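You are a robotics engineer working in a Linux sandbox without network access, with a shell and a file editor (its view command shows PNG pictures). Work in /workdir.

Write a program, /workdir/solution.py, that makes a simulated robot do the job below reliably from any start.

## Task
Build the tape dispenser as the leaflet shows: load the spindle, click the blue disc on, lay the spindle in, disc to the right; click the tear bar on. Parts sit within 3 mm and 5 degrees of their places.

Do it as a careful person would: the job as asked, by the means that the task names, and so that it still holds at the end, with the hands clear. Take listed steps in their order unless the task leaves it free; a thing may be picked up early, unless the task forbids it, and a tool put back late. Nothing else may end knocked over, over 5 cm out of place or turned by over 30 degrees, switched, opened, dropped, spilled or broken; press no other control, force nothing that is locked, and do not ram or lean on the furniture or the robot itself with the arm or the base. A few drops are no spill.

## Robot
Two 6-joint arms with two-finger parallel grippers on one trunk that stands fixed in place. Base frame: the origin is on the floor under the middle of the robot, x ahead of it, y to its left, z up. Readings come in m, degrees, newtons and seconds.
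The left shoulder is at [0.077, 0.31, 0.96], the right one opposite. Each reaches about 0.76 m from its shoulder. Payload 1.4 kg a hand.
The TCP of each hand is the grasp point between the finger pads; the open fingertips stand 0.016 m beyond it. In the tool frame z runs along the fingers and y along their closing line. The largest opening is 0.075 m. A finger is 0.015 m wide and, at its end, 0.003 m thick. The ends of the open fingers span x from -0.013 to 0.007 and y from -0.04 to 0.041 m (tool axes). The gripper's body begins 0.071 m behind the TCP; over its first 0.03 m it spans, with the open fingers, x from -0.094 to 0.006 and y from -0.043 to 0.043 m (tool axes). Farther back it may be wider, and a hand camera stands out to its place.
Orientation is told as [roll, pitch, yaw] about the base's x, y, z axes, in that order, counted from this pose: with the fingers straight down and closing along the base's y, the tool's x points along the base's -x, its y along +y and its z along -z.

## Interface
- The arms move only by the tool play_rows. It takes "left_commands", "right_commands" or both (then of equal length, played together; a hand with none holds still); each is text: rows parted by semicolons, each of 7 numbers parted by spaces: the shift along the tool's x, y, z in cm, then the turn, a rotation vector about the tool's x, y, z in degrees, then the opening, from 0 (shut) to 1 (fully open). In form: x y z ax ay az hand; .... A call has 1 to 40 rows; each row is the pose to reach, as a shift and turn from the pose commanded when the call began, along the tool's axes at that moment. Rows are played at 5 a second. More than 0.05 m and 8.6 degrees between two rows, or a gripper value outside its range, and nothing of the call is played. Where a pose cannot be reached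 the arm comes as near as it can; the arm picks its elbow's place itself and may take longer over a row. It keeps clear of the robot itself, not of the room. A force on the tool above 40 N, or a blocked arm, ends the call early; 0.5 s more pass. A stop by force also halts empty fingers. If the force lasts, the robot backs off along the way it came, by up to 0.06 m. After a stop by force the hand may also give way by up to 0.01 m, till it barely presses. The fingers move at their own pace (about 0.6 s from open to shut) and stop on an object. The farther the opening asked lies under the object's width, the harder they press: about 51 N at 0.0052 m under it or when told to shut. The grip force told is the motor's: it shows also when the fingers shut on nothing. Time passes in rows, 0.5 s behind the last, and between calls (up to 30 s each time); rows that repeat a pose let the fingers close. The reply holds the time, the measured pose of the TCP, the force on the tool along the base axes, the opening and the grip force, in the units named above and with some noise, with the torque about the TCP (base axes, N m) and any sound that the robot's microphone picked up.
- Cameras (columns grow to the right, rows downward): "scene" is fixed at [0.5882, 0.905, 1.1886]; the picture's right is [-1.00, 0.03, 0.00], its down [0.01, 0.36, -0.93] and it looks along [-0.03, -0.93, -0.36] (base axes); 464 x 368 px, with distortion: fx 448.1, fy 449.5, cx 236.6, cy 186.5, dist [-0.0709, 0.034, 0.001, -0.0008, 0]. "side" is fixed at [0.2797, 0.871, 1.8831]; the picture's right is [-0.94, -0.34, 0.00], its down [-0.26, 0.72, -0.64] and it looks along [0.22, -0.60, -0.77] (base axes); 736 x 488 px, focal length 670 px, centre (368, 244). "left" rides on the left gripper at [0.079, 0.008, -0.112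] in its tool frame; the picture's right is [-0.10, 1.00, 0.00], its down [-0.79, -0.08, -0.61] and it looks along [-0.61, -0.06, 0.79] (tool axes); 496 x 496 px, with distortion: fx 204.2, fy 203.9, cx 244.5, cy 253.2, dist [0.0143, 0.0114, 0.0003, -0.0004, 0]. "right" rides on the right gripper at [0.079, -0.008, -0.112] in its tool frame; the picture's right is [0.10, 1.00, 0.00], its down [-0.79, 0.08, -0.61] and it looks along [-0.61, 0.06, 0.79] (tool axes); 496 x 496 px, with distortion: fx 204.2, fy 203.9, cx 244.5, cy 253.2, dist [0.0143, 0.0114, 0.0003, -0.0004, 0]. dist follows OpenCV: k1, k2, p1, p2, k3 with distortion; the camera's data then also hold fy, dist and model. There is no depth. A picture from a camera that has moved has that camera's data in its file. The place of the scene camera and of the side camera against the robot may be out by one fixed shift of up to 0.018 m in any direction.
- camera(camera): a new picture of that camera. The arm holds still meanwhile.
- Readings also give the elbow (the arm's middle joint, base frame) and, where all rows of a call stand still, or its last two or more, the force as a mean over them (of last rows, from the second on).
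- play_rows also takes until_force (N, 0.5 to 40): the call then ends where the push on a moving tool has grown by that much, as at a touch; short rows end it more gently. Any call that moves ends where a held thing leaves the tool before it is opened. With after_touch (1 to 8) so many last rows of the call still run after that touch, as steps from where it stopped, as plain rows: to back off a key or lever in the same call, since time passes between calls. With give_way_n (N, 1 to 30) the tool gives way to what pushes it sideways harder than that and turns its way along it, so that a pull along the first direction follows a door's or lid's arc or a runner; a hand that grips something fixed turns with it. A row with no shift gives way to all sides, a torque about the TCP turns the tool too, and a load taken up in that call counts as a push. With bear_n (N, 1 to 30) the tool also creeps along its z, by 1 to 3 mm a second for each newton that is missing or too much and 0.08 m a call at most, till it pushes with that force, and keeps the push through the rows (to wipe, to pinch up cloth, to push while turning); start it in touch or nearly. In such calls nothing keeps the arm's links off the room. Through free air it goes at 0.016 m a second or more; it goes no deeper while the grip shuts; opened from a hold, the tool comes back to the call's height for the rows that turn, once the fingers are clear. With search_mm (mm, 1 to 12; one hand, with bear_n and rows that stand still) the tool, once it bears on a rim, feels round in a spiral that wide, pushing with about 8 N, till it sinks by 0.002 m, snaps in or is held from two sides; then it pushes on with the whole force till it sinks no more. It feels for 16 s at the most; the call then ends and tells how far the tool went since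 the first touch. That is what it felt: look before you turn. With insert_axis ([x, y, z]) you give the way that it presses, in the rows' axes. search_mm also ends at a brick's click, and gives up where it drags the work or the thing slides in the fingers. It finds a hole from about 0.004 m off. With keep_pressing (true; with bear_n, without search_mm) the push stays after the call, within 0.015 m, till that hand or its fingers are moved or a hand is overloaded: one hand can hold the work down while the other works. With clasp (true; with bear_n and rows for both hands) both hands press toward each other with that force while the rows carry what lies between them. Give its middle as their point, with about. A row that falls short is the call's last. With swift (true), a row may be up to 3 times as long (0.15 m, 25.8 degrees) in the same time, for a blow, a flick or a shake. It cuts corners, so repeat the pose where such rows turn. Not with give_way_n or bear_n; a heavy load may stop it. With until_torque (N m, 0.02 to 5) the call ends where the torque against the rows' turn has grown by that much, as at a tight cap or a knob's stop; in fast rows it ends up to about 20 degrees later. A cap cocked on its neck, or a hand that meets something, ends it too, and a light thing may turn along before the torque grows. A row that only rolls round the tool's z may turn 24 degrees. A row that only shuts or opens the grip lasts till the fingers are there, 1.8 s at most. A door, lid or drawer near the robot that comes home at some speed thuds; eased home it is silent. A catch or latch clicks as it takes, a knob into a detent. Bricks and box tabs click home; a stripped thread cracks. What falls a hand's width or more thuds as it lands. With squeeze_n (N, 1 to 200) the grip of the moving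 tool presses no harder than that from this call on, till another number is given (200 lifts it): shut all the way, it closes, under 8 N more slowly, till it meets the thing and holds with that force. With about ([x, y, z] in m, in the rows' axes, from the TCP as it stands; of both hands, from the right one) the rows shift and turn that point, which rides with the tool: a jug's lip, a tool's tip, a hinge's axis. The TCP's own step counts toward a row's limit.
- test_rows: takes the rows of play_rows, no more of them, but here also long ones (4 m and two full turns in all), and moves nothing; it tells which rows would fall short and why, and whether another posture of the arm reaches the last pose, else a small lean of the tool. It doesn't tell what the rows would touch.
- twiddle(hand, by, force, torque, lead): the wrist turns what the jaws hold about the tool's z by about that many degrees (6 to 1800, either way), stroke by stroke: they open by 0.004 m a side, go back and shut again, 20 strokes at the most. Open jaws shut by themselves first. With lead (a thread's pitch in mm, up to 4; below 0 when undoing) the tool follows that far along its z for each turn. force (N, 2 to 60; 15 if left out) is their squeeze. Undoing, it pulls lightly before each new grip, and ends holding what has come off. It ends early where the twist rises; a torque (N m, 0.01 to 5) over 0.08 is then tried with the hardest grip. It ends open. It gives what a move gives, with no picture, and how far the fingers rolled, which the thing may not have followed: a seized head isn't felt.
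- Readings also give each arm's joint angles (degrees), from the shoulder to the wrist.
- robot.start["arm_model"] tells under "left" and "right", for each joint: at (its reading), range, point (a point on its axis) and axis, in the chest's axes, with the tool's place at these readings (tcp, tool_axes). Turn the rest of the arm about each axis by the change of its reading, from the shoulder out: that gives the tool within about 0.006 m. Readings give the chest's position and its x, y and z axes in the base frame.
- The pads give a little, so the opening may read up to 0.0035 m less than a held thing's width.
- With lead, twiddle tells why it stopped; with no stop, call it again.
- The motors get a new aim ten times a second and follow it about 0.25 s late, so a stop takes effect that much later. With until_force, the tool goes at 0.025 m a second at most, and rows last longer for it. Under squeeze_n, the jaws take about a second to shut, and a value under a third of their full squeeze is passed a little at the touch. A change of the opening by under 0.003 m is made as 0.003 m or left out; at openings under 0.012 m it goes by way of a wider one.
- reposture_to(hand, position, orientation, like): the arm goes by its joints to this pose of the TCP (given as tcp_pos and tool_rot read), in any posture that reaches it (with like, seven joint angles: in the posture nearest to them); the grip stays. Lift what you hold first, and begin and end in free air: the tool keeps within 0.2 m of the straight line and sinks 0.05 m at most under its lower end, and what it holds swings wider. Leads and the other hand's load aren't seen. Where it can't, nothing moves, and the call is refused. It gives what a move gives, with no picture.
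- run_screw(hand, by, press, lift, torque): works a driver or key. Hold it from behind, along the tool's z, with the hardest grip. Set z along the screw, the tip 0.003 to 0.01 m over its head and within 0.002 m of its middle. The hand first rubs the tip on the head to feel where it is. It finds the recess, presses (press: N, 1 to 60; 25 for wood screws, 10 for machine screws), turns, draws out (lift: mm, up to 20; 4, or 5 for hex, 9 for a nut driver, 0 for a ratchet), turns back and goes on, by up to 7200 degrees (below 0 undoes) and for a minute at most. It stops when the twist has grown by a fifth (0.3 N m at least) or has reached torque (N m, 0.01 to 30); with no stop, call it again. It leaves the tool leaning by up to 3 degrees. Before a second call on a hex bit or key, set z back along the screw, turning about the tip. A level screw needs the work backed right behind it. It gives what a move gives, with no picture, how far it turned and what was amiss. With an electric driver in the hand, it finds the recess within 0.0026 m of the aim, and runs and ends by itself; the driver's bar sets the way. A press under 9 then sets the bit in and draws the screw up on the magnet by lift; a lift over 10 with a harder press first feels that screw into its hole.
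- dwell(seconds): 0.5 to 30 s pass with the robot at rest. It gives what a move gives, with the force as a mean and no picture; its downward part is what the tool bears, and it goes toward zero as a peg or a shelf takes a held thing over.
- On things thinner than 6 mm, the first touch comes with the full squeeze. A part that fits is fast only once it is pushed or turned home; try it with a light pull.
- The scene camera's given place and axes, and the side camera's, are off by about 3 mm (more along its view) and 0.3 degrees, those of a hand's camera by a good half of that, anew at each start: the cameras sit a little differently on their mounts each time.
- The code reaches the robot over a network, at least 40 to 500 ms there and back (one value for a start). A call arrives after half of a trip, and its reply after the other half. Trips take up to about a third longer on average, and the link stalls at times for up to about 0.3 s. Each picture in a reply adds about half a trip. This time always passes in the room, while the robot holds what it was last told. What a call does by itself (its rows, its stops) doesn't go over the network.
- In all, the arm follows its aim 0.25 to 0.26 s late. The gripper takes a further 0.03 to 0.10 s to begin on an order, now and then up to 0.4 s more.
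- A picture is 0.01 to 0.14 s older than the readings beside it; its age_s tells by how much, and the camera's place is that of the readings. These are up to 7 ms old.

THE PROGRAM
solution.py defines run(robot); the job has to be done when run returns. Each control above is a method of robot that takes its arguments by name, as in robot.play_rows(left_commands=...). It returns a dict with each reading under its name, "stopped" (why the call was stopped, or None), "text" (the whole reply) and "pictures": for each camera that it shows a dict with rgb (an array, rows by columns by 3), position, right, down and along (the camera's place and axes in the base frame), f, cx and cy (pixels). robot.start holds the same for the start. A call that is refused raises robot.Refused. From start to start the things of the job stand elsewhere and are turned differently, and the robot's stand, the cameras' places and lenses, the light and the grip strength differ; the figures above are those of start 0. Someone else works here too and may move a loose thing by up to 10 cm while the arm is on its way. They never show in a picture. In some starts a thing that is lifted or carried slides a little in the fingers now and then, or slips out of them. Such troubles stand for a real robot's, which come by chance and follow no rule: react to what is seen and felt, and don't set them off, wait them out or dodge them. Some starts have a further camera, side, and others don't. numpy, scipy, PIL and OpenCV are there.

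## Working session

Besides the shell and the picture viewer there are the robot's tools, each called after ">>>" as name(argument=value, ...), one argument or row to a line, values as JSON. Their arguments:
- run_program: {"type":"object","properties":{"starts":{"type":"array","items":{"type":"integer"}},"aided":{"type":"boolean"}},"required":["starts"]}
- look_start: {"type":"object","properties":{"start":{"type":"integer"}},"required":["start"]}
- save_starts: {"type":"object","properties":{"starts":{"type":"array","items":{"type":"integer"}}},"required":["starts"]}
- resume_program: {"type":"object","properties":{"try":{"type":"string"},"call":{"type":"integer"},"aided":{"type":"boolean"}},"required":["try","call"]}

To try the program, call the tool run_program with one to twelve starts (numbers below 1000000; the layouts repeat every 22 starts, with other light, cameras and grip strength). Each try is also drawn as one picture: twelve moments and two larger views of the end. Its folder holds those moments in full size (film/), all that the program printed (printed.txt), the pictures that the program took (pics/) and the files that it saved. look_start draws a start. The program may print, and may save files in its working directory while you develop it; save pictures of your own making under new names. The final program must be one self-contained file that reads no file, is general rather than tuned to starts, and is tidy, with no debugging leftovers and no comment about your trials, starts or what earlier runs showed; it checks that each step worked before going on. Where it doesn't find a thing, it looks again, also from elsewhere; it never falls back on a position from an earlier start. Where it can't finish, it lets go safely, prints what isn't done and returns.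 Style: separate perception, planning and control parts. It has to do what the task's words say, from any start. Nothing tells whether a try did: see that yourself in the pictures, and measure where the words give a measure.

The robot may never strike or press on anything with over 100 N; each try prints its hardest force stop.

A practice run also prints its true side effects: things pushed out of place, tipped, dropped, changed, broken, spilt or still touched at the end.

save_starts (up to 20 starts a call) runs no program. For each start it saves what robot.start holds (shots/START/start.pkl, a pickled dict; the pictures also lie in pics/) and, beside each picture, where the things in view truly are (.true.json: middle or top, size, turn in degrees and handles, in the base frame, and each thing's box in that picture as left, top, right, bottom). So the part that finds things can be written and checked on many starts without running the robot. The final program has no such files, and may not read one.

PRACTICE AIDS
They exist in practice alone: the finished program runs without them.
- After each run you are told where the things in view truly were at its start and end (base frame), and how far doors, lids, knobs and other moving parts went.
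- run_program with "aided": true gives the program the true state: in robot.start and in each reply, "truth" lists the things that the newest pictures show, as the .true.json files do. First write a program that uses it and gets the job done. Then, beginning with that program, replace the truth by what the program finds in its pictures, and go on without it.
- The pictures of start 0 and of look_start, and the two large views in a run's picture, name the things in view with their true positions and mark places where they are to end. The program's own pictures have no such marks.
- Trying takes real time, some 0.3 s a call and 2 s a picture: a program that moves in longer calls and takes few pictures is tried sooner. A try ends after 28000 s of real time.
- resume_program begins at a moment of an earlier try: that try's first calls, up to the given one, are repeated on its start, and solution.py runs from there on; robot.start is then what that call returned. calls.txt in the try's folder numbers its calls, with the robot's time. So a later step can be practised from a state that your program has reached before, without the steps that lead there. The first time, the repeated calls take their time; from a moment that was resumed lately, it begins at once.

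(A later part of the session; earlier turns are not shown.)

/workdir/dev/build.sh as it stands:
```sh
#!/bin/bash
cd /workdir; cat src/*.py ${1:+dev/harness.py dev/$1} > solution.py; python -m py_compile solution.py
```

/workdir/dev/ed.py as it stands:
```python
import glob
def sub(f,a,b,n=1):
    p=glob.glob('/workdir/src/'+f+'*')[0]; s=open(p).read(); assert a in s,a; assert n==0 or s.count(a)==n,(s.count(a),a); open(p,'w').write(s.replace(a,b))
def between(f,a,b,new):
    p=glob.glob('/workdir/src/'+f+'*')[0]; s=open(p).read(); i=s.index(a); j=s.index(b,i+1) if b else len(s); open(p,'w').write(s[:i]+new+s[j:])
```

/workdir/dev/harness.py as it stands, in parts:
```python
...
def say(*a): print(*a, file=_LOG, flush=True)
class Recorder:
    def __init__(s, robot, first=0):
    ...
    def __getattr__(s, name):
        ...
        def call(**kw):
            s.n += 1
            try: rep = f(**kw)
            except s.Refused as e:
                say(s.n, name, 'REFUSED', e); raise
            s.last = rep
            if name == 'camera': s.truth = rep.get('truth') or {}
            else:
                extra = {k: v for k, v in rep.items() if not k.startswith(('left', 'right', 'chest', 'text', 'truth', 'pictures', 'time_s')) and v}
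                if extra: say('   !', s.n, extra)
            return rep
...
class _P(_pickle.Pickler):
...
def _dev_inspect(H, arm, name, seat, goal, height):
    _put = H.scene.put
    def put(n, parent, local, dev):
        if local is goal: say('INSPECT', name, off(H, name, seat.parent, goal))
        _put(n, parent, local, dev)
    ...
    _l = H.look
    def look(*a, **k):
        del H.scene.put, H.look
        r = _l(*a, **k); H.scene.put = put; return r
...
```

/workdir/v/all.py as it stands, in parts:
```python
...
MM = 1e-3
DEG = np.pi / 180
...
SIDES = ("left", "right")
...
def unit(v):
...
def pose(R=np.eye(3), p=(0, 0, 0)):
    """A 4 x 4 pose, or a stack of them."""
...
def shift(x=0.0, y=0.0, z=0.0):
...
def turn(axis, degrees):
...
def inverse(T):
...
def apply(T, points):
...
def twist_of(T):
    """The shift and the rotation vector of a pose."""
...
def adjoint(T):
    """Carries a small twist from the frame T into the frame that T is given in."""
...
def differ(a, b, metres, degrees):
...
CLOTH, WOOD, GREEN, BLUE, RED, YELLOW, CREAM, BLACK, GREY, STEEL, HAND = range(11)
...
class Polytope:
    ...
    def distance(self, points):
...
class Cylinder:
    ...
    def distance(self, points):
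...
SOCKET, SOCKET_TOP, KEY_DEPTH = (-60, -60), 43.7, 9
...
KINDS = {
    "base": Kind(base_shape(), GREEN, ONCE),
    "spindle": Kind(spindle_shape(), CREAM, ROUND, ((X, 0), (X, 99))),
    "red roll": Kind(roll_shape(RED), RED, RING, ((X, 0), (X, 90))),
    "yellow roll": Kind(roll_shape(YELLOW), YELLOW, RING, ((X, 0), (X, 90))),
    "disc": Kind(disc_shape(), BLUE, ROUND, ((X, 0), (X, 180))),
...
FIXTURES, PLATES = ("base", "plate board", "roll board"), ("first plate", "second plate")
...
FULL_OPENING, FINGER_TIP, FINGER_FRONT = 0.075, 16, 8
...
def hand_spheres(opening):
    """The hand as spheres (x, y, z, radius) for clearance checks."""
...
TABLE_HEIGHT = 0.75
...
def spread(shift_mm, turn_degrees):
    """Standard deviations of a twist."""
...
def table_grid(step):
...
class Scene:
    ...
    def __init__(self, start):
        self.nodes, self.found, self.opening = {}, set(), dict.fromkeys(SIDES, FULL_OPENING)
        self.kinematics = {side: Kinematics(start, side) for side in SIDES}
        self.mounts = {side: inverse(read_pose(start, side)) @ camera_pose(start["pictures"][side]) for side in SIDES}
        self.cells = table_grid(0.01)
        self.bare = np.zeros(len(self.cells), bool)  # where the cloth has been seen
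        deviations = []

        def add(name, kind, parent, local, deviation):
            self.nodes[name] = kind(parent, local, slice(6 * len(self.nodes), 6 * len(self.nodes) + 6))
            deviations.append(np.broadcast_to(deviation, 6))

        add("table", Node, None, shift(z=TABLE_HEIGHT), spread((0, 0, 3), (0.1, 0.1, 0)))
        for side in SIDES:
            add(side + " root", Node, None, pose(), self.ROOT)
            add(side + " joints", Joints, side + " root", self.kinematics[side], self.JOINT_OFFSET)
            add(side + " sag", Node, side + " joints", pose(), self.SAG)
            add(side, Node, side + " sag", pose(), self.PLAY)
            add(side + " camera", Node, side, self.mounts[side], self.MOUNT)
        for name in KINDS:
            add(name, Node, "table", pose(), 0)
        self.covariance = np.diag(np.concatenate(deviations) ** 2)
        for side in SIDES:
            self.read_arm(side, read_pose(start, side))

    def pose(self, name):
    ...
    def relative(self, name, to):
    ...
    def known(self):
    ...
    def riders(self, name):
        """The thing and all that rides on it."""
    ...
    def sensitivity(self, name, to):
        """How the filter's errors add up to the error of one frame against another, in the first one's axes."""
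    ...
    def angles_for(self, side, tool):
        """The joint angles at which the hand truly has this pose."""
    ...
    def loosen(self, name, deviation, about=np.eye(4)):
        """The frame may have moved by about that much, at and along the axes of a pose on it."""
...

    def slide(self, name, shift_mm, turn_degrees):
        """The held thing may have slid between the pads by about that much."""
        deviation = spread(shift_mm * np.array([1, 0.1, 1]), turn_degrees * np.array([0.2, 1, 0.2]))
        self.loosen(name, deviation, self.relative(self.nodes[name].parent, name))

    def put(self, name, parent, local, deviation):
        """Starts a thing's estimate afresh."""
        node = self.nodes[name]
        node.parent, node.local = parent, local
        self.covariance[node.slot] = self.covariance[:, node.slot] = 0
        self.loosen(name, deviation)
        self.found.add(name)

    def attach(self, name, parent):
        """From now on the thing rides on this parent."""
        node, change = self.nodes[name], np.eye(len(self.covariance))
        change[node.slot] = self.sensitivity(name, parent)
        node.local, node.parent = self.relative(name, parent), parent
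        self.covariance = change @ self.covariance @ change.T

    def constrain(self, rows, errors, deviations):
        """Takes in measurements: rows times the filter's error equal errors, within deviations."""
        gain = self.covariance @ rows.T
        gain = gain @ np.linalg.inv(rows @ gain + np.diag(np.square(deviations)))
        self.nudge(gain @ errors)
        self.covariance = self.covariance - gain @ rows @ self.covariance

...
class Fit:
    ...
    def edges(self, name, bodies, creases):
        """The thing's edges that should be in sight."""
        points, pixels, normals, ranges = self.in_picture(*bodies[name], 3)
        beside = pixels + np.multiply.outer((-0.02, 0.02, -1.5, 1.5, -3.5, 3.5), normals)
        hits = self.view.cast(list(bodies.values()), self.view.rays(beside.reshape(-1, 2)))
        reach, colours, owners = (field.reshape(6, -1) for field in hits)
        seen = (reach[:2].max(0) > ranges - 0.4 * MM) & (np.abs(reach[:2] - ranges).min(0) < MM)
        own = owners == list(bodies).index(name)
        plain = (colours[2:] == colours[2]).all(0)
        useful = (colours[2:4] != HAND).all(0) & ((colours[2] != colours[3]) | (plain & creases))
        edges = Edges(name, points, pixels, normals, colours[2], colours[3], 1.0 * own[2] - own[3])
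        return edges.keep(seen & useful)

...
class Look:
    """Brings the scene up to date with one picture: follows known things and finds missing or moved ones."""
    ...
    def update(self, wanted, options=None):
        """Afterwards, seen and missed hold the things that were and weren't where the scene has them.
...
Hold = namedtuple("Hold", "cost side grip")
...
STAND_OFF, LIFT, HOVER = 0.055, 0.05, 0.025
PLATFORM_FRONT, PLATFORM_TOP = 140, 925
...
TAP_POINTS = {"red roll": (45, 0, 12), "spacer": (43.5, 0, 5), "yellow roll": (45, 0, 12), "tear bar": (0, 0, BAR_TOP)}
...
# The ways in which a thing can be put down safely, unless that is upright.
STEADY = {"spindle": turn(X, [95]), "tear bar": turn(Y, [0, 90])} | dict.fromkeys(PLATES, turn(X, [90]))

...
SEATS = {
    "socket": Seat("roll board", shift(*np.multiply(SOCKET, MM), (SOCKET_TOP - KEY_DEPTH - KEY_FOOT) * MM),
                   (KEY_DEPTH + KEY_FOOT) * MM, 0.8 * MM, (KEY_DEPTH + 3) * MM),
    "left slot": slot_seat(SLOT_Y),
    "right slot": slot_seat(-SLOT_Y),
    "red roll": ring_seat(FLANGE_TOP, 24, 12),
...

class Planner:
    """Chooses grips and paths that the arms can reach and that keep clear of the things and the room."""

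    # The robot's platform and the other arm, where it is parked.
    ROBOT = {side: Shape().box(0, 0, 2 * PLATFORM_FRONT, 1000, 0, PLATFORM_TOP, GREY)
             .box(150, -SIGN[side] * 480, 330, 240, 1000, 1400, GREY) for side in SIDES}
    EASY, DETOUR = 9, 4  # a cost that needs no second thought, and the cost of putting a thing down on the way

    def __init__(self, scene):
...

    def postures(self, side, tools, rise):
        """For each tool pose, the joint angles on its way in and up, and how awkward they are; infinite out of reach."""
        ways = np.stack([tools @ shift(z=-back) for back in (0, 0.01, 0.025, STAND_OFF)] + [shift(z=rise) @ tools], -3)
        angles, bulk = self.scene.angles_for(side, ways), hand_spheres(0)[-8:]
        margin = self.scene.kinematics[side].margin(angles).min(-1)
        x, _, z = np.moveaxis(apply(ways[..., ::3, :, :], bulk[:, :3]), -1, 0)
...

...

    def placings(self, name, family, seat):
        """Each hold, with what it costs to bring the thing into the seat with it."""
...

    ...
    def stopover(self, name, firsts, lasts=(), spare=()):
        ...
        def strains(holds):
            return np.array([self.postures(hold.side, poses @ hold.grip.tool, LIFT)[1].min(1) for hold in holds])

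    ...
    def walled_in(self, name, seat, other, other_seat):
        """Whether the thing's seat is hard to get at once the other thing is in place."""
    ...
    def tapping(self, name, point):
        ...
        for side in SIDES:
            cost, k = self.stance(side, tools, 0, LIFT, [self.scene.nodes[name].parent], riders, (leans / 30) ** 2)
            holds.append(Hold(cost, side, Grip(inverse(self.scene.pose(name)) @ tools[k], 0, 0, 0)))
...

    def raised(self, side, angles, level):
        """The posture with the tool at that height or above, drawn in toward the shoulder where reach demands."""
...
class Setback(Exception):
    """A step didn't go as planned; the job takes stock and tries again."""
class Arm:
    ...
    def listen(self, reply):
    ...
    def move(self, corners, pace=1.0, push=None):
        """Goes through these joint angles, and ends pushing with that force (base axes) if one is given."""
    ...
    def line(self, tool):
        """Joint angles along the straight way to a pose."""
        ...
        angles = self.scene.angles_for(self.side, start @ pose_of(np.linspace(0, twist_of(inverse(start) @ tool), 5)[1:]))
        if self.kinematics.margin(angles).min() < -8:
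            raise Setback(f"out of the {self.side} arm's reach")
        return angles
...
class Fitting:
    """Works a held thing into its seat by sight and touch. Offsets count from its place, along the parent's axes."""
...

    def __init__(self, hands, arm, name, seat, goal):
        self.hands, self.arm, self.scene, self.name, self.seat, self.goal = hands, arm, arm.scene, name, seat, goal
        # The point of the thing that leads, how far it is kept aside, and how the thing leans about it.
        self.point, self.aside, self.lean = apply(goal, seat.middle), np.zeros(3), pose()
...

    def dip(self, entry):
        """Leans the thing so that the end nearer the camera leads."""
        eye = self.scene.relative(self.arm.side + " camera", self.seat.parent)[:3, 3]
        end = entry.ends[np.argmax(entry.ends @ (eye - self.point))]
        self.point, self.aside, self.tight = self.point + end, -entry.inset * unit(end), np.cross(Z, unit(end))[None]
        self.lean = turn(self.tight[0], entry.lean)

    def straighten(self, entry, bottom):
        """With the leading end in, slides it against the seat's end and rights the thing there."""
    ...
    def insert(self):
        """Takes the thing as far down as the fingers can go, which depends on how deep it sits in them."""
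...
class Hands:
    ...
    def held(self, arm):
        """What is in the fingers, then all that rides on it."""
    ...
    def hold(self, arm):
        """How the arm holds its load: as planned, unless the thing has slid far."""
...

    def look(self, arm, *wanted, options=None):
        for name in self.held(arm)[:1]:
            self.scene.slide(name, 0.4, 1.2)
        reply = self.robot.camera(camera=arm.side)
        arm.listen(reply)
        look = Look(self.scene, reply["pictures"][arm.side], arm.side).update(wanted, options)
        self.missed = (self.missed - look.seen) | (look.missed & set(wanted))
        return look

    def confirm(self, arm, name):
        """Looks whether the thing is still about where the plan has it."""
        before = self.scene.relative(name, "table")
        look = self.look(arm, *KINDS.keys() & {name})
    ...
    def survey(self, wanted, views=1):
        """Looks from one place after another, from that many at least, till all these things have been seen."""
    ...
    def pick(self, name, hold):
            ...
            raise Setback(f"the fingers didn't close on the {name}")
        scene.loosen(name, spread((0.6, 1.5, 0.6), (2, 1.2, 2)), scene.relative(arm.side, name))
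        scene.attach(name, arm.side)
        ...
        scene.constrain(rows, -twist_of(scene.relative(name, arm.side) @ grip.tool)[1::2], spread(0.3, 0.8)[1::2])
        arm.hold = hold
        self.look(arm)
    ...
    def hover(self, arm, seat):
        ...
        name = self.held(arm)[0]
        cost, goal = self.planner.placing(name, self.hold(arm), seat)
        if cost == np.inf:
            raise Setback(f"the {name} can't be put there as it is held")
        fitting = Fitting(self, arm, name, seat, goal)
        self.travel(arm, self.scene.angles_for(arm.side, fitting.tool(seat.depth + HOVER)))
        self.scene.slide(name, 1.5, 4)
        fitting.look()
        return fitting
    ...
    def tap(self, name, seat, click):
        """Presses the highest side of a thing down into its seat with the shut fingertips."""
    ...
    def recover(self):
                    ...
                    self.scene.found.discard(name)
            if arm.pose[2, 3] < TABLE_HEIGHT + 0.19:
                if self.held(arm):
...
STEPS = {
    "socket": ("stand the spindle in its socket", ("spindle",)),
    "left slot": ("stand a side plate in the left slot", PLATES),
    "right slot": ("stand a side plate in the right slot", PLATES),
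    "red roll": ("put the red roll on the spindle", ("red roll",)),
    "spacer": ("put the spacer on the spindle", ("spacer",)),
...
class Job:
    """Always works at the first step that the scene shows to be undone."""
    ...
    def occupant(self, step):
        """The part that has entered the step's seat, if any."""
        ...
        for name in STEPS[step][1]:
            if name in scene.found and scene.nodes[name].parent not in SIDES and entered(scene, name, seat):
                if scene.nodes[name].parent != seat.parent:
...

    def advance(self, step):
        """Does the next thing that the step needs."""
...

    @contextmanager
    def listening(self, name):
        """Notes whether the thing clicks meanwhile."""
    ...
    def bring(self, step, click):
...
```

```bash
cd /workdir; cp -r src m/src_026; cd dev; cat > /tmp/e.py <<'E'
import sys; sys.path.insert(0,'/workdir/dev')
from ed import *
sub('d_','''        useful = (colours[2:4] != HAND).all(0) & ((colours[2] != colours[3]) | (plain & creases))
''','''        outline = (colours[0] != colours[1]) & (colours[2] != colours[3])
        useful = (colours[2:4] != HAND).all(0) & (outline | (plain & creases))
''')
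between('c_','    def slide(','    def put(','''    def slide(self, name, shift_mm, turn_degrees):
        """The held thing may have slid between the pads by about that much; a round one may also have rocked."""
        rock = 0.8 if KINDS[name].round else 0.2
        deviation = spread((shift_mm, rock / 2, shift_mm), (rock, turn_degrees, 1.5 * rock))
        self.loosen(name, deviation, self.relative(self.nodes[name].parent, name))

    def grasp(self, name, side, grip):
        """The fingers have shut on the thing and lined it up with their pads."""
        self.loosen(name, spread((0.6, 1.5, 0.6), (2, 1.2, 2)), self.relative(side, name))
        self.attach(name, side)
        rows = (adjoint(inverse(grip)) @ self.sensitivity(name, side))[1::2]
        self.constrain(rows, -twist_of(self.relative(name, side) @ grip)[1::2], spread(0.3, 0.8 if KINDS[name].round else 0.1)[1::2])
        self.anchors[side] = self.relative(name, side + " camera")

    def recall(self, name, side):
        """A held thing looks alike in every picture, so each is weighed against its place in the grip alone."""
        self.put(name, side + " camera", self.anchors[side], 0)
        self.attach(name, side)
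        self.slide(name, 0.7, 1.5)

    def note_slip(self, name, side):
        now, tool = self.relative(name, side + " camera"), self.relative(side, name)
        if differ(now @ tool, self.anchors[side] @ tool, 1.5 * MM, 2):
            self.anchors[side] = now

''')
sub('c_','''        self.cells = table_grid(0.01)
''','''        self.anchors = {}  # the held things, as their hands' cameras have them
        self.cells = table_grid(0.01)
''')
between('h_','    def look(','    def confirm(','''    def look(self, arm, *wanted, options=None):
        reply, load = self.robot.camera(camera=arm.side), self.held(arm)[:1]
        arm.listen(reply)
        for name in load:
            self.scene.recall(name, arm.side)
        look = Look(self.scene, reply["pictures"][arm.side], arm.side).update(wanted, options)
        for name in load:
            self.scene.note_slip(name, arm.side)
        self.missed = (self.missed - look.seen) | (look.missed & set(wanted))
        return look

''')
between('h_','        scene.loosen(name, spread((0.6, 1.5','        arm.hold = hold','''        scene.grasp(name, arm.side, grip.tool)
''')
sub('h_','''        self.scene.slide(name, 1.5, 4)
        fitting.look()''','''        fitting.look()''')
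sub('h_','''        cost, goal = self.planner.placing(name, self.hold(arm), seat)''','''        cost, goal, end = self.planner.placing(name, self.hold(arm), seat)''')
sub('h_','Fitting(self, arm, name, seat, goal)','Fitting(self, arm, name, seat, goal, end)')
sub('g_','''    def __init__(self, hands, arm, name, seat, goal):
        self.hands, self.arm, self.scene, self.name, self.seat, self.goal = hands, arm, arm.scene, name, seat, goal
''','''    def __init__(self, hands, arm, name, seat, goal, end):
        self.hands, self.arm, self.scene = hands, arm, arm.scene
        self.name, self.seat, self.goal, self.end = name, seat, goal, end
''')
between('g_','    def dip(','    def straighten(','''    def dip(self, entry):
        """Leans the thing so that one end leads."""
        self.point, self.aside, self.tight = self.point + self.end, -entry.inset * unit(self.end), np.cross(Z, unit(self.end))[None]
        self.lean = turn(self.tight[0], entry.lean)

''')
sub('g_','margin(angles).min() < -8','margin(angles).min() < -5')
between('f_','    def postures(','    def placings(','''    def postures(self, side, ways):
        """For each way of the tool, its joint angles and how awkward they are; infinite out of reach."""
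        angles, bulk = self.scene.angles_for(side, ways), hand_spheres(0)[-8:]
        margin = self.scene.kinematics[side].margin(angles).min(-1)
        x, _, z = np.moveaxis(apply(ways, bulk[:, :3]), -1, 0)
        room = np.minimum(z - TABLE_HEIGHT, np.maximum(x - PLATFORM_FRONT * MM, z - PLATFORM_TOP * MM)) - bulk[:, 3]
        wrist = np.mean((angles[..., 4] / DEG / 50) ** 2 + (angles[..., 5] / DEG / 110) ** 2, -1)
        strains = (np.maximum(22 - margin, 0) / 10) ** 2 + (np.maximum(11 - margin, 0) / 2.5) ** 2 + wrist
        return angles, np.where((margin > 2) & (room.min((-1, -2)) > 0), strains, np.inf)

    def stance(self, side, ways, opening, work, ignore=(), costs=0):
        """The cost and the number of the best of these ways of the tool.

        The fingers may come close to the work; from all else the arm had better keep a distance.
        """
        angles, strains = self.postures(side, ways)
        strains, best = strains + costs, (np.inf, 0)
        for k in np.argsort(strains):
            if strains[k] >= best[0]:
                break
            gaps = self.gaps(side, angles[k], opening, ignore=ignore)
            crowding = sum(max(1 - gap / (0.004 if name in work else 0.015), 0) ** 2 for name, gap in gaps.items())
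            if min(gaps.values()) > 0:
                best = min(best, (strains[k] + 3 * crowding, k))
        return best

    def placing(self, name, hold, seat):
        """The best way into the seat with this hold: its cost, the thing's pose there, and the end that leads."""
        goals, grip, parent, costs = seat.local @ KINDS[name].symmetry, hold.grip, self.scene.pose(seat.parent), 0
        ends = seat.entry.ends if seat.entry else np.zeros((1, 3))
        goals, ends = np.repeat(goals, len(ends), 0), np.tile(ends, (len(goals), 1))
        ways = approach(shift(z=seat.short) @ parent @ goals @ grip.tool, seat.depth - seat.short + HOVER)
        if seat.entry:
            points, outward = apply(goals, seat.middle) + ends, unit(ends)
            leaning = turn(np.cross(Z, outward), seat.entry.lean) @ pose(p=-points) @ goals @ grip.tool
            mouth = [pose(p=points + seat.depth * Z + k * seat.entry.inset * outward) @ leaning for k in (-1, 1)]
            ways = np.concatenate([ways, parent @ np.stack(mouth, 1)], 1)
            costs = len(seat.entry.ends[1:]) * (1 - np.sum(outward * (goals @ grip.tool)[:, :3, 0], 1))  # best toward the camera
        cost, k = self.stance(hold.side, ways, min(grip.width + 0.008, FULL_OPENING), [seat.parent], self.scene.riders(name), costs)
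        return cost, goals[k], ends[k]

    def pickings(self, name, family):
        """The best hold for each arm and each grip that can take the thing where it is."""
        holds = []
        for grip, side in product(family, SIDES):
            tools = KINDS[name].symmetry @ grip.tool
            cost, k = self.stance(side, approach(self.scene.pose(name) @ tools), grip.opening, self.scene.riders(name) + ["table"])
            holds.append(Hold(grip.cost + cost, side, grip._replace(tool=tools[k])))
        return [hold for hold in holds if hold.cost < np.inf]

''')
sub('f_','''class Planner:''','''def approach(tools, rise=LIFT):
    """For each tool pose, the poses on the way there along the fingers, and on the way up."""
    return np.stack([tools @ shift(z=-back) for back in (0, 0.01, 0.025, STAND_OFF)] + [shift(z=rise) @ tools], -3)


class Planner:''')
sub('f_','self.postures(hold.side, poses @ hold.grip.tool, LIFT)','self.postures(hold.side, approach(poses @ hold.grip.tool))')
sub('f_','self.stance(side, tools, 0, LIFT, [','self.stance(side, approach(tools), 0, [')
sub('f_','''STEADY = {"spindle": turn(X, [95]), "tear bar": turn(Y, [0, 90])} | dict.fromkeys(PLATES, turn(X, [90]))''','''STEADY = {"spindle": turn(X, [95]), "tear bar": turn(Y, [0, 90])} | dict.fromkeys(PLATES, turn(X, [0, 90]))''')
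sub('f_','(KEY_DEPTH + 3) * MM)','(KEY_DEPTH + 6) * MM)')
E
python /tmp/e.py; sed -i "s/'pictures', 'time_s'))/'pictures', 'time_s', 'stops so far', 'stopped '))/; s/say('   !', s.n, extra)/say('   !', s.n, str(extra).split(' (the readings')[0])/" harness.py; cat p1.py mk.py t3.py t9.py
```

```text
from dl import *
import dl, __main__
def load(i):
    class Un(pickle.Unpickler):
        def find_class(s,m,n): return getattr(dl,n) if m in('dl','__main__') else super().find_class(m,n)
    return Un(open(f'/workdir/v/scene{i}.pkl','rb')).load()
def pitch(g): return np.arccos(np.clip(-g.tool[2,2],-1,1))/DEG
if __name__=='__main__':
  for i in map(int,sys.argv[1:]):
    sc=load(i); P=Planner(sc); out='%2d'%i; t=time.time()
    def move(name,fam,seat,spare=()):
        global out
        S=SEATS[seat]; G=GRIPS[fam or name]; out+='|%s '%seat[:2]
        for k in range(4):
            p,s=P.transfer(name,G,S,P.pickings(name,G),spare)
            out+='%s%.0f%s:%.1f '%(p.side[0],pitch(p.grip),'W'*(p.grip.width>0.05),p.cost) if p.side else 'NONE '
            if s is S: break
            sc.put(name,s.parent,s.local,spread(1,1)); out+='>(%.2f %.2f t%.0f) '%(*s.local[:2,3],angle_between(s.local[:3,2],Z))
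        sc.put(name,S.parent,S.local,spread(1,1))
    out+=' %d%d spots %d '%(entered(sc,'spindle',SEATS['socket']),seated(sc,'spindle',SEATS['socket']),len(P.resting_places('tear bar'))/24)
    sc.put('spindle','roll board',SEATS['socket'].local,spread(1,1))
    move('first plate',0,'left slot',[SEATS['right slot']]); move('second plate',0,'right slot')
    for n,s in (('red roll',)*2,('spacer',)*2,('yellow roll',)*2,('disc','boss')): sc.put(n,SEATS[s].parent,SEATS[s].local,spread(1,1))
    if P.walled_in('tear bar',SEATS['ridge'],'spindle',SEATS['notches']): move('tear bar',0,'ridge'); move('spindle','reel','notches')
    else: move('spindle','reel','notches'); move('tear bar',0,'ridge')
    print(out,'%.0fs'%(time.time()-t),flush=True)
from dl import *
for i in map(int,sys.argv[1:]):
    L=survey(i); sc=Scene(L[0][2])
    for j,(side,p) in enumerate(pics(L)): Look(sc,p,side).update([n for n in KINDS if n not in PLATES and (j or n not in('plate board','tear bar'))])
    pickle.dump(sc,open(f'/workdir/v/scene{i}.pkl','wb'))
from dl import *
def err(sc,n,TP):
    T=sc.pose(n); G,tilt=TP[n]; k=KINDS[n]; m=np.r_[k.shape.middle,1]
    if n=='tear bar': m=np.array([0,0,.0075,1])
    if n=='base': m[2]=0
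    return (T@m-G@m)[:3]*1000
for i in map(int,sys.argv[1:]):
    L=survey(i); sc=Scene(L[0][2]); TP=true_poses(lib.truth(i)); out='%2d '%i
    for j,(side,p) in enumerate(pics(L)):
        t=time.time(); was=set(sc.found); F=Look(sc,p,side).update([n for n in KINDS if n not in PLATES and (j or n not in('plate board','tear bar'))])
        out+='%.1fs%s%s '%(time.time()-t,''.join('-'+n[:3] for n in F.missed),''.join('+'+n[:3] for n in sc.found-was) if j>1 else '')
    E={n:err(sc,n,TP) for n in sc.found if n in TP and n not in PLATES}; m=np.median(list(E.values()),0)
    print(out,'|',m.round(0),' '.join('%s %.0f'%(n[:3],np.linalg.norm(E[n]-m)) if n in E else n.upper() for n in KINDS if n not in PLATES and n in TP),'| tilt',' '.join('%s %.0f/%.0f'%(n[:3],angle_between(sc.pose(n)[:3,2],Z),TP[n][1]) for n in sc.known() if n in TP and abs((angle_between(sc.pose(n)[:3,2],Z)+5)%180-5-TP[n][1])>2),
      'yaw',' '.join('%.1f'%(twist_of(inverse(TP[n][0])@sc.pose(n))[5]/DEG) for n in FIXTURES if n in TP and n in sc.found))
from dl import *
ims=[]
for i in map(int,sys.argv[1:]):
    L=survey(i); sc=Scene(L[0][2]); TP=true_poses(lib.truth(i)); out='%2d '%i
    for j,(side,p) in enumerate(pics(L)):
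        F=Look(sc,p,side).update([n for n in KINDS if n not in PLATES and (j or n not in('plate board','tear bar'))])
        if 'tear bar' in F.seen:
            out+=' %d:%.0f(%.2f,%d)'%(j,angle_between(sc.pose('tear bar')[:3,2],Z),F.glint(),len(F.fit.support(['tear bar'])))
    print(out,TP['tear bar'][1])
```

```bash
cd /workdir/dev; export OMP_NUM_THREADS=1 OPENBLAS_NUM_THREADS=1; (python t3.py $(seq 0 10) > /tmp/a; python mk.py $(seq 0 10); python p1.py $(seq 0 10) > /tmp/c) & (python t3.py $(seq 11 21) > /tmp/b;  python mk.py $(seq 11 21); python p1.py $(seq 11 21) > /tmp/d); wait; cat /tmp/a /tmp/b | sed -E 's/[0-9]+\.[0-9]s//g' | cut -c1-150; cat /tmp/c /tmp/d
```

```text
 0          | [-10.  -8.  -3.] bas 2 spi 1 red 4 yel 4 dis 4 rol 1 pla 4 spa 1 tea 4 | tilt  yaw -0.6 -0.7 -0.6
 1          | [ 4. -3. -1.] bas 5 spi 2 red 5 yel 6 dis 8 rol 4 pla 8 spa 4 tea 8 | tilt  yaw 0.9 1.3 1.4
 2   -sec       | [-2. -3. -1.] bas 2 spi 2 red 3 yel 2 dis 4 rol 1 pla 4 spa 1 tea 5 | tilt  yaw -0.8 -0.5 -0.9
 3          | [-5. 12. -2.] bas 3 spi 1 red 4 yel 3 dis 7 rol 2 pla 7 spa 1 tea 8 | tilt  yaw 1.1 1.0 1.0
 4          | [-3. -2. -2.] bas 2 spi 1 red 3 yel 3 dis 3 rol 1 pla 3 spa 2 tea 5 | tilt  yaw -1.0 -0.6 -0.5
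 5          | [ 3.  4. -2.] bas 1 spi 1 red 2 yel 2 dis 2 rol 1 pla 2 spa 0 tea 1 | tilt  yaw 0.7 0.2 0.2
 6    -spa      | [ 6.  8. -2.] bas 0 spi 2 red 3 yel 3 dis 2 rol 2 pla 2 spa 2 tea 3 | tilt  yaw 0.7 0.2 0.6
 7          | [ 1. -6. -2.] bas 0 spi 1 red 1 yel 2 dis 1 rol 1 pla 1 spa 1 tea 2 | tilt  yaw -0.0 -0.3 -0.1
 8          | [ 2.  1. -3.] bas 1 spi 2 red 1 yel 2 dis 2 rol 0 pla 2 spa 0 tea 3 | tilt  yaw -0.4 -0.3 -0.1
 9          | [-2. -5. -2.] bas 2 spi 3 red 3 yel 4 dis 4 rol 2 pla 4 spa 2 tea 6 | tilt  yaw -0.8 -0.8 -0.7
10          | [ 6. -3. -2.] bas 0 spi 1 red 1 yel 2 dis 2 rol 1 pla 2 spa 1 tea 1 | tilt  yaw 0.3 0.3 0.3
11          | [-4. -9. -2.] bas 3 spi 2 red 3 yel 4 dis 5 rol 1 pla 5 spa 1 tea 6 | tilt  yaw -0.9 -0.8 -0.5
12          | [ 4. -1. -1.] bas 1 spi 1 red 1 yel 2 dis 1 rol 1 spa 1 tea 2 | tilt  yaw -0.0 0.2
13          | [ 7. 13. -3.] bas 3 spi 1 red 4 yel 4 dis 6 rol 3 pla 5 spa 3 tea 6 | tilt  yaw 1.2 0.9 1.0
14     +spa     | [-2.  4. -2.] bas 1 spi 1 red 2 yel 2 dis 3 rol 1 pla 3 spa 1 tea 3 | tilt  yaw 0.5 0.4 0.5
15          | [-2. -7. -2.] bas 1 spi 2 red 2 yel 2 dis 1 rol 1 pla 1 spa 0 tea 2 | tilt  yaw 0.4 0.2 0.2
16          | [ 4.  0. -2.] bas 1 spi 1 red 2 yel 1 dis 2 rol 1 pla 2 spa 1 tea 3 | tilt  yaw -0.3 -0.3 0.2
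17          | [ 5. -8. -2.] bas 0 spi 1 red 2 yel 2 dis 2 rol 1 pla 2 spa 1 tea 2 | tilt  yaw 0.8 0.2 0.4
18          | [-3.  9. -2.] bas 2 spi 1 red 2 yel 2 dis 3 rol 1 pla 3 spa 1 tea 3 | tilt  yaw 0.3 0.3 0.5
19    +tea      | [ -5. -10.  -3.] bas 2 spi 2 red 5 yel 2 dis 6 rol 2 pla 5 spa 0 tea 6 | tilt tea 5/11 yaw -0.6 -0.9 -1.2
20          | [ 7. -1. -0.] bas 1 spi 1 red 2 yel 1 dis 2 rol 1 pla 1 spa 1 tea 1 | tilt tea 92/90 yaw -0.3 0.0 0.2
21   +red       | [-6. -4. -2.] bas 2 spi 2 red 3 yel 5 dis 7 rol 2 pla 6 spa 2 tea 6 | tilt  yaw -1.0 -1.1 -1.0
 0 00 spots 47 |le r30:1.2 |ri r20:0.5 |no r40:5.1 |ri r10:2.9  1s
 1 00 spots 25 |le r30:1.2 |ri r50:3.2 |ri r0:12.5 >(0.30 -0.02 t0) l40W:6.2 |no l30:4.8  4s
 2 00 spots 43 |le r30:1.4 |ri r10:0.4 |no r40:5.7 |ri r100W:20.0 >(0.43 -0.32 t90) r40W:11.9 >(0.30 -0.35 t0) r10:0.9  7s
 3 11 spots 27 |le r30:1.1 |ri r20:0.4 |no r40:5.0 |ri r10:2.2  1s
 4 00 spots 28 |le r55:7.8 |ri r35:2.5 |no r40:5.2 |ri r80W:8.4  1s
 5 11 spots 46 |le r10:0.1 |ri r10:0.2 |no l30:4.2 |ri l40:4.5  1s
 6 11 spots 28 |le r45:3.4 |ri r30:1.0 |no r40:5.0 |ri r80W:15.3 >(0.30 0.14 t90) l70W:6.4  4s
 7 11 spots 48 |le r30:1.2 |ri r20:0.5 |no r30:5.4 |ri r0:3.5  1s
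 8 00 spots 31 |le r10:0.1 |ri r20:0.5 |ri r70W:8.3 |no l30:5.1  1s
 9 00 spots 32 |le r35:2.9 |ri r30:1.1 |no r40:5.8 |ri r70W:7.6  1s
10 00 spots 46 |le r30:1.2 |ri r10:0.3 |no r40:5.1 |ri r20:3.2  1s
11 11 spots 45 |le r20:0.5 |ri r10:0.1 |no r30:4.8 |ri r10:2.7  1s
12 11 spots 43 |le r20:1.3 |ri r40:2.5 |no l40:4.9 |ri r10:10.7 >(0.30 0.04 t0) r50:3.8  4s
13 11 spots 25 |le r20:6.3 >(0.33 -0.02 t0) l30:1.7 |ri r30:1.6 |no l60:6.7 |ri r20:2.7  3s
14 11 spots 40 |le r30:1.1 |ri r20:0.5 |no r40:5.1 |ri r10:2.8  1s
15 00 spots 39 |le r10:0.1 |ri r10:0.2 |no l30:4.3 |ri r40:6.2  1s
16 11 spots 35 |le l45:4.6 |ri r55:8.0 |no l60:6.7 |ri l20:4.1  1s
17 00 spots 41 |le r35:2.5 |ri r30:1.0 |no r40:5.0 |ri r10:3.8  1s
18 00 spots 29 |le r55:8.2 |ri r35:2.9 |no r50:5.8 |ri l40:4.6  1s
19 11 spots 30 |le r20:0.5 |ri r10:0.1 |no r30:5.0 |ri r20:4.0  1s
20 00 spots 29 |le r20:0.4 |ri r20:0.4 |no r40:4.9 |ri r110W:17.2 >(0.30 -0.24 t90) r50W:6.6  4s
21 00 spots 27 |le r35:2.6 |ri r20:0.8 |no r40:5.0 |ri r110W:15.5 >(0.27 -0.34 t90) r50W:6.5  4s
```

```bash
cd /workdir/dev; cat > /tmp/e.py <<'E'
import sys; sys.path.insert(0,'/workdir/dev')
from ed import *
sub('i_','''            if name in scene.found and scene.nodes''','''            if name in scene.found - self.hands.missed and scene.nodes''')
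between('i_','    def advance(','    @contextmanager','''    def bar_goes_first(self):
        """Whether the tear bar has to be set on its ridge now, since the laid-in spindle would wall that in."""
        waiting = self.scene.nodes["spindle"].parent in ("table", "roll board") and not self.occupant("ridge")
        return waiting and self.planner.walled_in("tear bar", SEATS["ridge"], "spindle", SEATS["notches"])

    def advance(self, step):
        """Does the next thing that the step needs."""
        hands, click = self.hands, step in ("boss", "ridge")
        if step == "notches" and self.bar_goes_first():
            step = "ridge"
        lost = {SEATS[step].parent, *STEPS[step][1]} & (KINDS.keys() - self.scene.known() | hands.missed)
        name = self.occupant(step)
        if lost:
            hands.survey(lost)
        elif name in TAP_POINTS and self.taps[name] < 3:
            self.taps[name] += 1
            with self.listening(name):
                hands.tap(name, SEATS[step], click and name not in self.clicked)
        elif STEPS[step][1] is PLATES and self.occupant("notches"):
            raise Setback("the spindle lies on the plates")
        else:
            self.bring(step, click)

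''')
sub('g_','margin(angles).min() < -5','margin(angles).min() < min(-5, self.kinematics.margin(self.angles))')
between('h_','            if arm.pose[2, 3] < TABLE_HEIGHT + 0.19:',None,'''            if arm.pose[2, 3] < TABLE_HEIGHT + 0.19 and self.held(arm):
                arm.move([self.planner.raised(arm.side, arm.angles, arm.reading[2, 3] + LIFT)], pace=0.3)
            elif arm.pose[2, 3] < TABLE_HEIGHT + 0.19:
                arm.grip(min(max(arm.opening, arm.width + 0.012), FULL_OPENING))
                arm.move(arm.line(arm.pose @ shift(z=-STAND_OFF)), pace=0.3)
''')
E
python /tmp/e.py; cat > full.py <<'E'
def run(robot):
    Job.ATTEMPTS = 5; Fitting.TRIES = 6
    try: Job(Recorder(robot)).run()
    except Exception: _tb.print_exc()
    say('END t=%.0fs' % (_time.time() - _T0))
E
./build.sh full.py
```

```text
(no output)
```

>>> run_program(
  starts=[22,23,24,26,27,28,29,30],
  aided=true,
)

```text
start 22: the program ran to its end; ended at 215 s after 110 calls; force stops 0; side effects: td side1 is still touched; picture: runs/027_start22/film.png
truly, at the start (base frame, m): dispenser base middle [0.514, -0.053, 0.798], turned -92.0 degrees; side plate middle [0.535, -0.192, 0.804], turned -90.0 degrees; side plate middle [0.535, -0.248, 0.804], turned -90.0 degrees; tape spindle middle [0.441, 0.104, 0.827], turned 88.0 degrees; red tape roll middle [0.433, 0.326, 0.773], turned -178.0 degrees; yellow tape roll middle [0.575, 0.317, 0.774], turned -59.0 degrees; spacer ring middle [0.565, 0.15, 0.771], turned -90.0 degrees; blue end disc middle [0.445, -0.22, 0.773], turned -90.0 degrees; tear bar middle [0.37, -0.22, 0.765], turned -90.0 degrees; side plate board middle [0.465, -0.22, 0.762], turned -90.0 degrees; tape roll board middle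 [0.5, 0.21, 0.772], turned -90.0 degrees
truly, at the end (base frame, m): dispenser base middle [0.526, -0.137, 0.798], turned -133.0 degrees; side plate middle [0.502, -0.243, 0.814], turned -133.0 degrees; side plate middle [0.488, -0.23, 0.856], turned -133.0 degrees; tape spindle middle [0.441, 0.15, 0.837], turned 98.0 degrees; red tape roll middle [0.433, 0.326, 0.773], turned -178.0 degrees; yellow tape roll middle [0.574, 0.317, 0.774], turned -59.0 degrees; spacer ring middle [0.565, 0.15, 0.771], turned -90.0 degrees; blue end disc middle [0.426, -0.192, 0.786], turned -135.0 degrees; tear bar middle [0.375, -0.136, 0.776], turned -135.0 degrees; side plate board middle [0.422, -0.227, 0.782], turned -133.0 degrees; bagged beige trousers middle [0.752, -0.473, 0.779], turned -103.0 degrees; folded sarong middle [0.753, -0.474, 0.759], turned -103.0 degrees; open laundry bag middle [0.765, -0.477, 0.771]; tape roll board middle [0.5, 0.21, 0.772], turned -90.0 degrees
Setback: the first plate has moved
Setback: the first plate has moved
Setback: the base isn't where it was
Setback: row 1 steps farther than a row can; nothing moved
Setback: row 1 steps farther than a row can; nothing moved
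Setback: row 1 steps farther than a row can; nothing moved
Not done: stand a side plate in the right slot; put the red roll on the spindle; put the spacer on the spindle; put the yellow roll on the spindle; click the blue disc on; lay the spindle in, disc to the right; click the tear bar on

start 23: the program ran to its end; ended at 516 s after 356 calls; force stops 0; side effects: td spindle is still touched; picture: runs/027_start23/film.png
truly, at the start (base frame, m): dispenser base middle [0.532, 0.041, 0.798], turned 86.0 degrees; side plate middle [0.485, -0.142, 0.804], turned -90.0 degrees; side plate middle [0.485, -0.198, 0.804], turned -90.0 degrees; tape spindle middle [0.327, 0.158, 0.827], turned -8.0 degrees; red tape roll middle [0.301, 0.324, 0.768], turned 173.0 degrees; yellow tape roll middle [0.471, 0.353, 0.774], turned -166.0 degrees; spacer ring middle [0.498, 0.199, 0.771], turned -94.0 degrees; blue end disc middle [0.395, -0.17, 0.773], turned -90.0 degrees; tear bar middle [0.302, -0.148, 0.765], turned -118.0 degrees; tape roll board middle [0.437, 0.263, 0.772], turned -94.0 degrees; side plate board middle [0.415, -0.17, 0.762], turned -90.0 degrees
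truly, at the end (base frame, m): dispenser base middle [0.532, 0.041, 0.798], turned 86.0 degrees; side plate middle [0.501, 0.092, 0.808], turned -95.0 degrees; side plate middle [0.494, -0.005, 0.808], turned -94.0 degrees; tape spindle middle [0.374, 0.211, 0.906], turned 8.0 degrees; red tape roll middle [0.374, 0.211, 0.889], turned 124.0 degrees; yellow tape roll middle [0.471, 0.353, 0.774], turned -166.0 degrees; spacer ring middle [0.498, 0.199, 0.771], turned -94.0 degrees; blue end disc middle [0.395, -0.17, 0.773], turned -90.0 degrees; tear bar middle [0.302, -0.148, 0.765], turned -118.0 degrees; tape roll board middle [0.437, 0.263, 0.772], turned -94.0 degrees; tape dispenser leaflet middle [0.789, 0.245, 0.883], turned -95.0 degrees; side plate board middle [0.415, -0.17, 0.762], turned -90.0 degrees
Setback: the spindle doesn't go in
Setback: the spindle doesn't go in
Setback: the spindle doesn't go in
Setback: the spindle doesn't go in
Setback: found no place to put the spindle down
Setback: found no place to put the spindle down
Not done: stand the spindle in its socket; put the spacer on the spindle; put the yellow roll on the spindle; click the blue disc on; lay the spindle in, disc to the right; click the tear bar on

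start 24: the program ran to its end; ended at 712 s after 383 calls; force stops 2, the hardest at 57 N; side effects: td disc is still touched; picture: runs/027_start24/film.png
truly, at the start (base frame, m): dispenser base middle [0.413, 0.04, 0.798], turned -84.0 degrees; side plate middle [0.45, -0.137, 0.804], turned -93.0 degrees; side plate middle [0.447, -0.193, 0.804], turned -93.0 degrees; tape spindle middle [0.297, 0.199, 0.827], turned -82.0 degrees; red tape roll middle [0.333, 0.387, 0.772], turned -149.0 degrees; yellow tape roll middle [0.464, 0.326, 0.778], turned -89.0 degrees; spacer ring middle [0.466, 0.206, 0.771], turned -89.0 degrees; blue end disc middle [0.359, -0.161, 0.773], turned -93.0 degrees; tear bar middle [0.241, -0.186, 0.759], turned -93.0 degrees; tape roll board middle [0.4, 0.265, 0.772], turned -89.0 degrees; side plate board middle [0.379, -0.162, 0.762], turned -93.0 degrees; tape dispenser leaflet middle [0.712, 0.219, 0.883], turned -87.0 degrees
truly, at the end (base frame, m): dispenser base middle [0.413, 0.039, 0.798], turned -84.0 degrees; side plate middle [0.453, -0.005, 0.808], turned -84.0 degrees; side plate middle [0.443, 0.091, 0.808], turned -84.0 degrees; tape spindle middle [0.338, 0.451, 0.866], turned -40.0 degrees; red tape roll middle [0.336, 0.451, 0.849], turned 179.0 degrees; yellow tape roll middle [0.34, 0.452, 0.883], turned -101.0 degrees; spacer ring middle [0.338, 0.451, 0.866], turned -93.0 degrees; blue end disc middle [0.342, 0.452, 0.903], turned -78.0 degrees; tear bar middle [0.241, -0.186, 0.759], turned -93.0 degrees; tape roll board middle [0.4, 0.265, 0.772], turned -89.0 degrees; side plate board middle [0.379, -0.162, 0.762], turned -93.0 degrees; tape dispenser leaflet middle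 [0.712, 0.219, 0.883], turned -87.0 degrees
Setback: the second plate sticks on its way in
Setback: the second plate sticks on its way in
Setback: the left arm stopped: stopped in row 8 (left hand): the held thing left the tool; the commanded pose is now the measured one
Setback: the spindle isn't where it was
Setback: can't see the spindle
Setback: can't see the spindle
Setback: can't see the spindle
Setback: the left arm stopped: stopped in row 14 (left hand): the force on the tool passed its limit at 57 N (the readings are from after the stop); the commanded pose is now the measured one
Setback: the left arm stopped: stopped in row 5 (left hand): the force on the tool passed its limit at 49 N (the readings are from after the stop); the commanded pose is now the measured one
Not done: click the blue disc on; lay the spindle in, disc to the right; click the tear bar on

start 26: the program ran to its end; ended at 558 s after 329 calls; force stops 0; side effects: none; picture: runs/027_start26/film.png
truly, at the start (base frame, m): dispenser base middle [0.545, 0.021, 0.798], turned -93.0 degrees; side plate middle [0.485, -0.142, 0.804], turned -90.0 degrees; side plate middle [0.485, -0.198, 0.804], turned -90.0 degrees; tape spindle middle [0.338, 0.157, 0.827], turned 161.0 degrees; red tape roll middle [0.326, 0.336, 0.771], turned -140.0 degrees; yellow tape roll middle [0.524, 0.396, 0.772], turned 93.0 degrees; spacer ring middle [0.515, 0.2, 0.771], turned -90.0 degrees; blue end disc middle [0.395, -0.17, 0.773], turned -90.0 degrees; tear bar middle [0.273, -0.184, 0.759], turned -80.0 degrees; side plate board middle [0.415, -0.17, 0.762], turned -90.0 degrees; tape roll board middle [0.45, 0.26, 0.772], turned -90.0 degrees
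truly, at the end (base frame, m): dispenser base middle [0.545, 0.021, 0.798], turned -93.0 degrees; side plate middle [0.577, -0.029, 0.808], turned -93.0 degrees; side plate middle [0.582, 0.068, 0.808], turned -93.0 degrees; tape spindle middle [0.58, 0.018, 0.837], turned 177.0 degrees; red tape roll middle [0.58, 0.036, 0.837], turned 177.0 degrees; yellow tape roll middle [0.579, 0.002, 0.837], turned -3.0 degrees; spacer ring middle [0.58, 0.019, 0.837], turned 177.0 degrees; blue end disc middle [0.578, -0.018, 0.837], turned 177.0 degrees; tear bar middle [0.273, -0.184, 0.759], turned -80.0 degrees; side plate board middle [0.415, -0.17, 0.762], turned -90.0 degrees
Setback: found no way to take the yellow roll
Setback: row 1 steps farther than a row can; nothing moved
Setback: row 1 steps farther than a row can; nothing moved
Setback: row 1 steps farther than a row can; nothing moved
Setback: row 1 steps farther than a row can; nothing moved
Setback: row 1 steps farther than a row can; nothing moved
Setback: row 1 steps farther than a row can; nothing moved
Setback: row 1 steps farther than a row can; nothing moved
Not done: click the tear bar on

start 27: the program ran to its end; ended at 372 s after 173 calls; force stops 0; side effects: none; picture: runs/027_start27/film.png
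truly, at the start (base frame, m): dispenser base middle [0.46, -0.032, 0.798], turned 108.0 degrees; side plate middle [0.485, -0.192, 0.804], turned -90.0 degrees; side plate middle [0.485, -0.248, 0.804], turned -90.0 degrees; tape spindle middle [0.39, 0.15, 0.827], turned -90.0 degrees; red tape roll middle [0.386, 0.327, 0.772], turned 14.0 degrees; yellow tape roll middle [0.516, 0.342, 0.772], turned -177.0 degrees; spacer ring middle [0.515, 0.15, 0.771], turned -90.0 degrees; blue end disc middle [0.395, -0.22, 0.773], turned -90.0 degrees; tear bar middle [0.322, -0.199, 0.765], turned 97.0 degrees; side plate board middle [0.415, -0.22, 0.762], turned -90.0 degrees; tape roll board middle [0.45, 0.21, 0.772], turned -90.0 degrees
truly, at the end (base frame, m): dispenser base middle [0.46, -0.032, 0.798], turned 108.0 degrees; side plate middle [0.411, 0.003, 0.808], turned -72.0 degrees; side plate middle [0.442, -0.089, 0.808], turned -72.0 degrees; tape spindle middle [0.4, 0.168, 0.827], turned -92.0 degrees; red tape roll middle [0.4, 0.167, 0.81], turned -36.0 degrees; yellow tape roll middle [0.524, 0.345, 0.772], turned -169.0 degrees; spacer ring middle [0.396, 0.167, 0.852], turned -118.0 degrees; blue end disc middle [0.395, -0.22, 0.773], turned -90.0 degrees; tear bar middle [0.322, -0.199, 0.765], turned 98.0 degrees; side plate board middle [0.415, -0.22, 0.762], turned -90.0 degrees; tape roll board middle [0.461, 0.226, 0.772], turned -91.0 degrees
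Setback: the spacer has moved
Not done: put the spacer on the spindle; put the yellow roll on the spindle; click the blue disc on; lay the spindle in, disc to the right; click the tear bar on

start 28: the program ran to its end; ended at 678 s after 344 calls; force stops 0; side effects: none; picture: runs/027_start28/film.png
truly, at the start (base frame, m): dispenser base middle [0.543, -0.048, 0.798], turned -96.0 degrees; side plate middle [0.535, -0.192, 0.804], turned -90.0 degrees; side plate middle [0.535, -0.248, 0.804], turned -90.0 degrees; tape spindle middle [0.426, 0.159, 0.827], turned -94.0 degrees; red tape roll middle [0.35, 0.304, 0.768], turned -165.0 degrees; yellow tape roll middle [0.583, 0.319, 0.774], turned -80.0 degrees; spacer ring middle [0.55, 0.15, 0.771], turned -94.0 degrees; blue end disc middle [0.445, -0.22, 0.773], turned -90.0 degrees; tear bar middle [0.332, -0.269, 0.759], turned 92.0 degrees; tape roll board middle [0.489, 0.214, 0.772], turned -94.0 degrees; side plate board middle [0.465, -0.22, 0.762], turned -90.0 degrees
truly, at the end (base frame, m): dispenser base middle [0.543, -0.049, 0.798], turned -95.0 degrees; side plate middle [0.573, -0.1, 0.808], turned -95.0 degrees; side plate middle [0.582, -0.004, 0.808], turned -95.0 degrees; tape spindle middle [0.578, -0.053, 0.837], turned 175.0 degrees; red tape roll middle [0.579, -0.035, 0.837], turned -5.0 degrees; yellow tape roll middle [0.577, -0.069, 0.837], turned 175.0 degrees; spacer ring middle [0.578, -0.052, 0.837], turned 175.0 degrees; blue end disc middle [0.575, -0.089, 0.837], turned 175.0 degrees; tear bar middle [0.455, -0.041, 0.846], turned -95.0 degrees; side plate board middle [0.465, -0.22, 0.762], turned -90.0 degrees
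Setback: the tear bar has moved
Setback: the tear bar has moved
Setback: the tear bar has moved
The tape dispenser is built.

start 29: the program ran to its end; ended at 350 s after 186 calls; force stops 0; side effects: none; picture: runs/027_start29/film.png
truly, at the start (base frame, m): dispenser base middle [0.484, -0.054, 0.798], turned -94.0 degrees; side plate middle [0.485, -0.242, 0.804], turned -90.0 degrees; side plate middle [0.485, -0.298, 0.804], turned -90.0 degrees; tape spindle middle [0.39, 0.1, 0.827], turned -90.0 degrees; red tape roll middle [0.349, 0.226, 0.775], turned -27.0 degrees; yellow tape roll middle [0.526, 0.284, 0.773], turned 114.0 degrees; spacer ring middle [0.515, 0.1, 0.771], turned -90.0 degrees; blue end disc middle [0.393, -0.228, 0.773], turned -4.0 degrees; tear bar middle [0.286, -0.253, 0.764], turned 15.0 degrees; side plate board middle [0.415, -0.27, 0.762], turned -90.0 degrees; tape roll board middle [0.45, 0.16, 0.772], turned -90.0 degrees
truly, at the end (base frame, m): dispenser base middle [0.484, -0.054, 0.798], turned -94.0 degrees; side plate middle [0.515, -0.104, 0.808], turned -94.0 degrees; side plate middle [0.523, -0.008, 0.808], turned -94.0 degrees; tape spindle middle [0.39, 0.1, 0.827], turned -90.0 degrees; red tape roll middle [0.39, 0.1, 0.81], turned -50.0 degrees; yellow tape roll middle [0.526, 0.284, 0.773], turned 113.0 degrees; spacer ring middle [0.389, 0.1, 0.851], turned -110.0 degrees; blue end disc middle [0.398, -0.195, 0.773], turned 14.0 degrees; tear bar middle [0.288, -0.252, 0.762], turned 17.0 degrees; side plate board middle [0.431, -0.23, 0.762], turned -73.0 degrees
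Setback: found no way to take the first plate
Setback: found no way to take the spacer
Not done: put the spacer on the spindle; put the yellow roll on the spindle; click the blue disc on; lay the spindle in, disc to the right; click the tear bar on

start 30: the program ran to its end; ended at 695 s after 352 calls; force stops 0; side effects: none; picture: runs/027_start30/film.png
truly, at the start (base frame, m): dispenser base middle [0.555, -0.135, 0.798], turned 90.0 degrees; side plate middle [0.535, -0.292, 0.804], turned -90.0 degrees; side plate middle [0.535, -0.348, 0.804], turned -90.0 degrees; tape spindle middle [0.367, 0.007, 0.819], turned 53.0 degrees; red tape roll middle [0.415, 0.197, 0.775], turned -5.0 degrees; yellow tape roll middle [0.582, 0.227, 0.774], turned 97.0 degrees; spacer ring middle [0.565, 0.05, 0.771], turned -90.0 degrees; blue end disc middle [0.445, -0.32, 0.773], turned -90.0 degrees; tear bar middle [0.359, -0.415, 0.759], turned -171.0 degrees; side plate board middle [0.465, -0.32, 0.762], turned -90.0 degrees; tape roll board middle [0.5, 0.11, 0.772], turned -90.0 degrees
truly, at the end (base frame, m): dispenser base middle [0.556, -0.135, 0.798], turned 90.0 degrees; side plate middle [0.521, -0.183, 0.808], turned -90.0 degrees; side plate middle [0.521, -0.085, 0.808], turned -90.0 degrees; tape spindle middle [0.521, -0.133, 0.838], turned 0.0 degrees; red tape roll middle [0.521, -0.15, 0.837], turned 0.0 degrees; yellow tape roll middle [0.521, -0.116, 0.837], turned 0.0 degrees; spacer ring middle [0.521, -0.133, 0.837], turned 0.0 degrees; blue end disc middle [0.521, -0.096, 0.838], turned 0.0 degrees; tear bar middle [0.644, -0.135, 0.846], turned -90.0 degrees; side plate board middle [0.465, -0.32, 0.762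], turned -90.0 degrees
Setback: the tear bar sticks on its way in
Setback: the spindle sticks on its way in
The tape dispenser is built.
```

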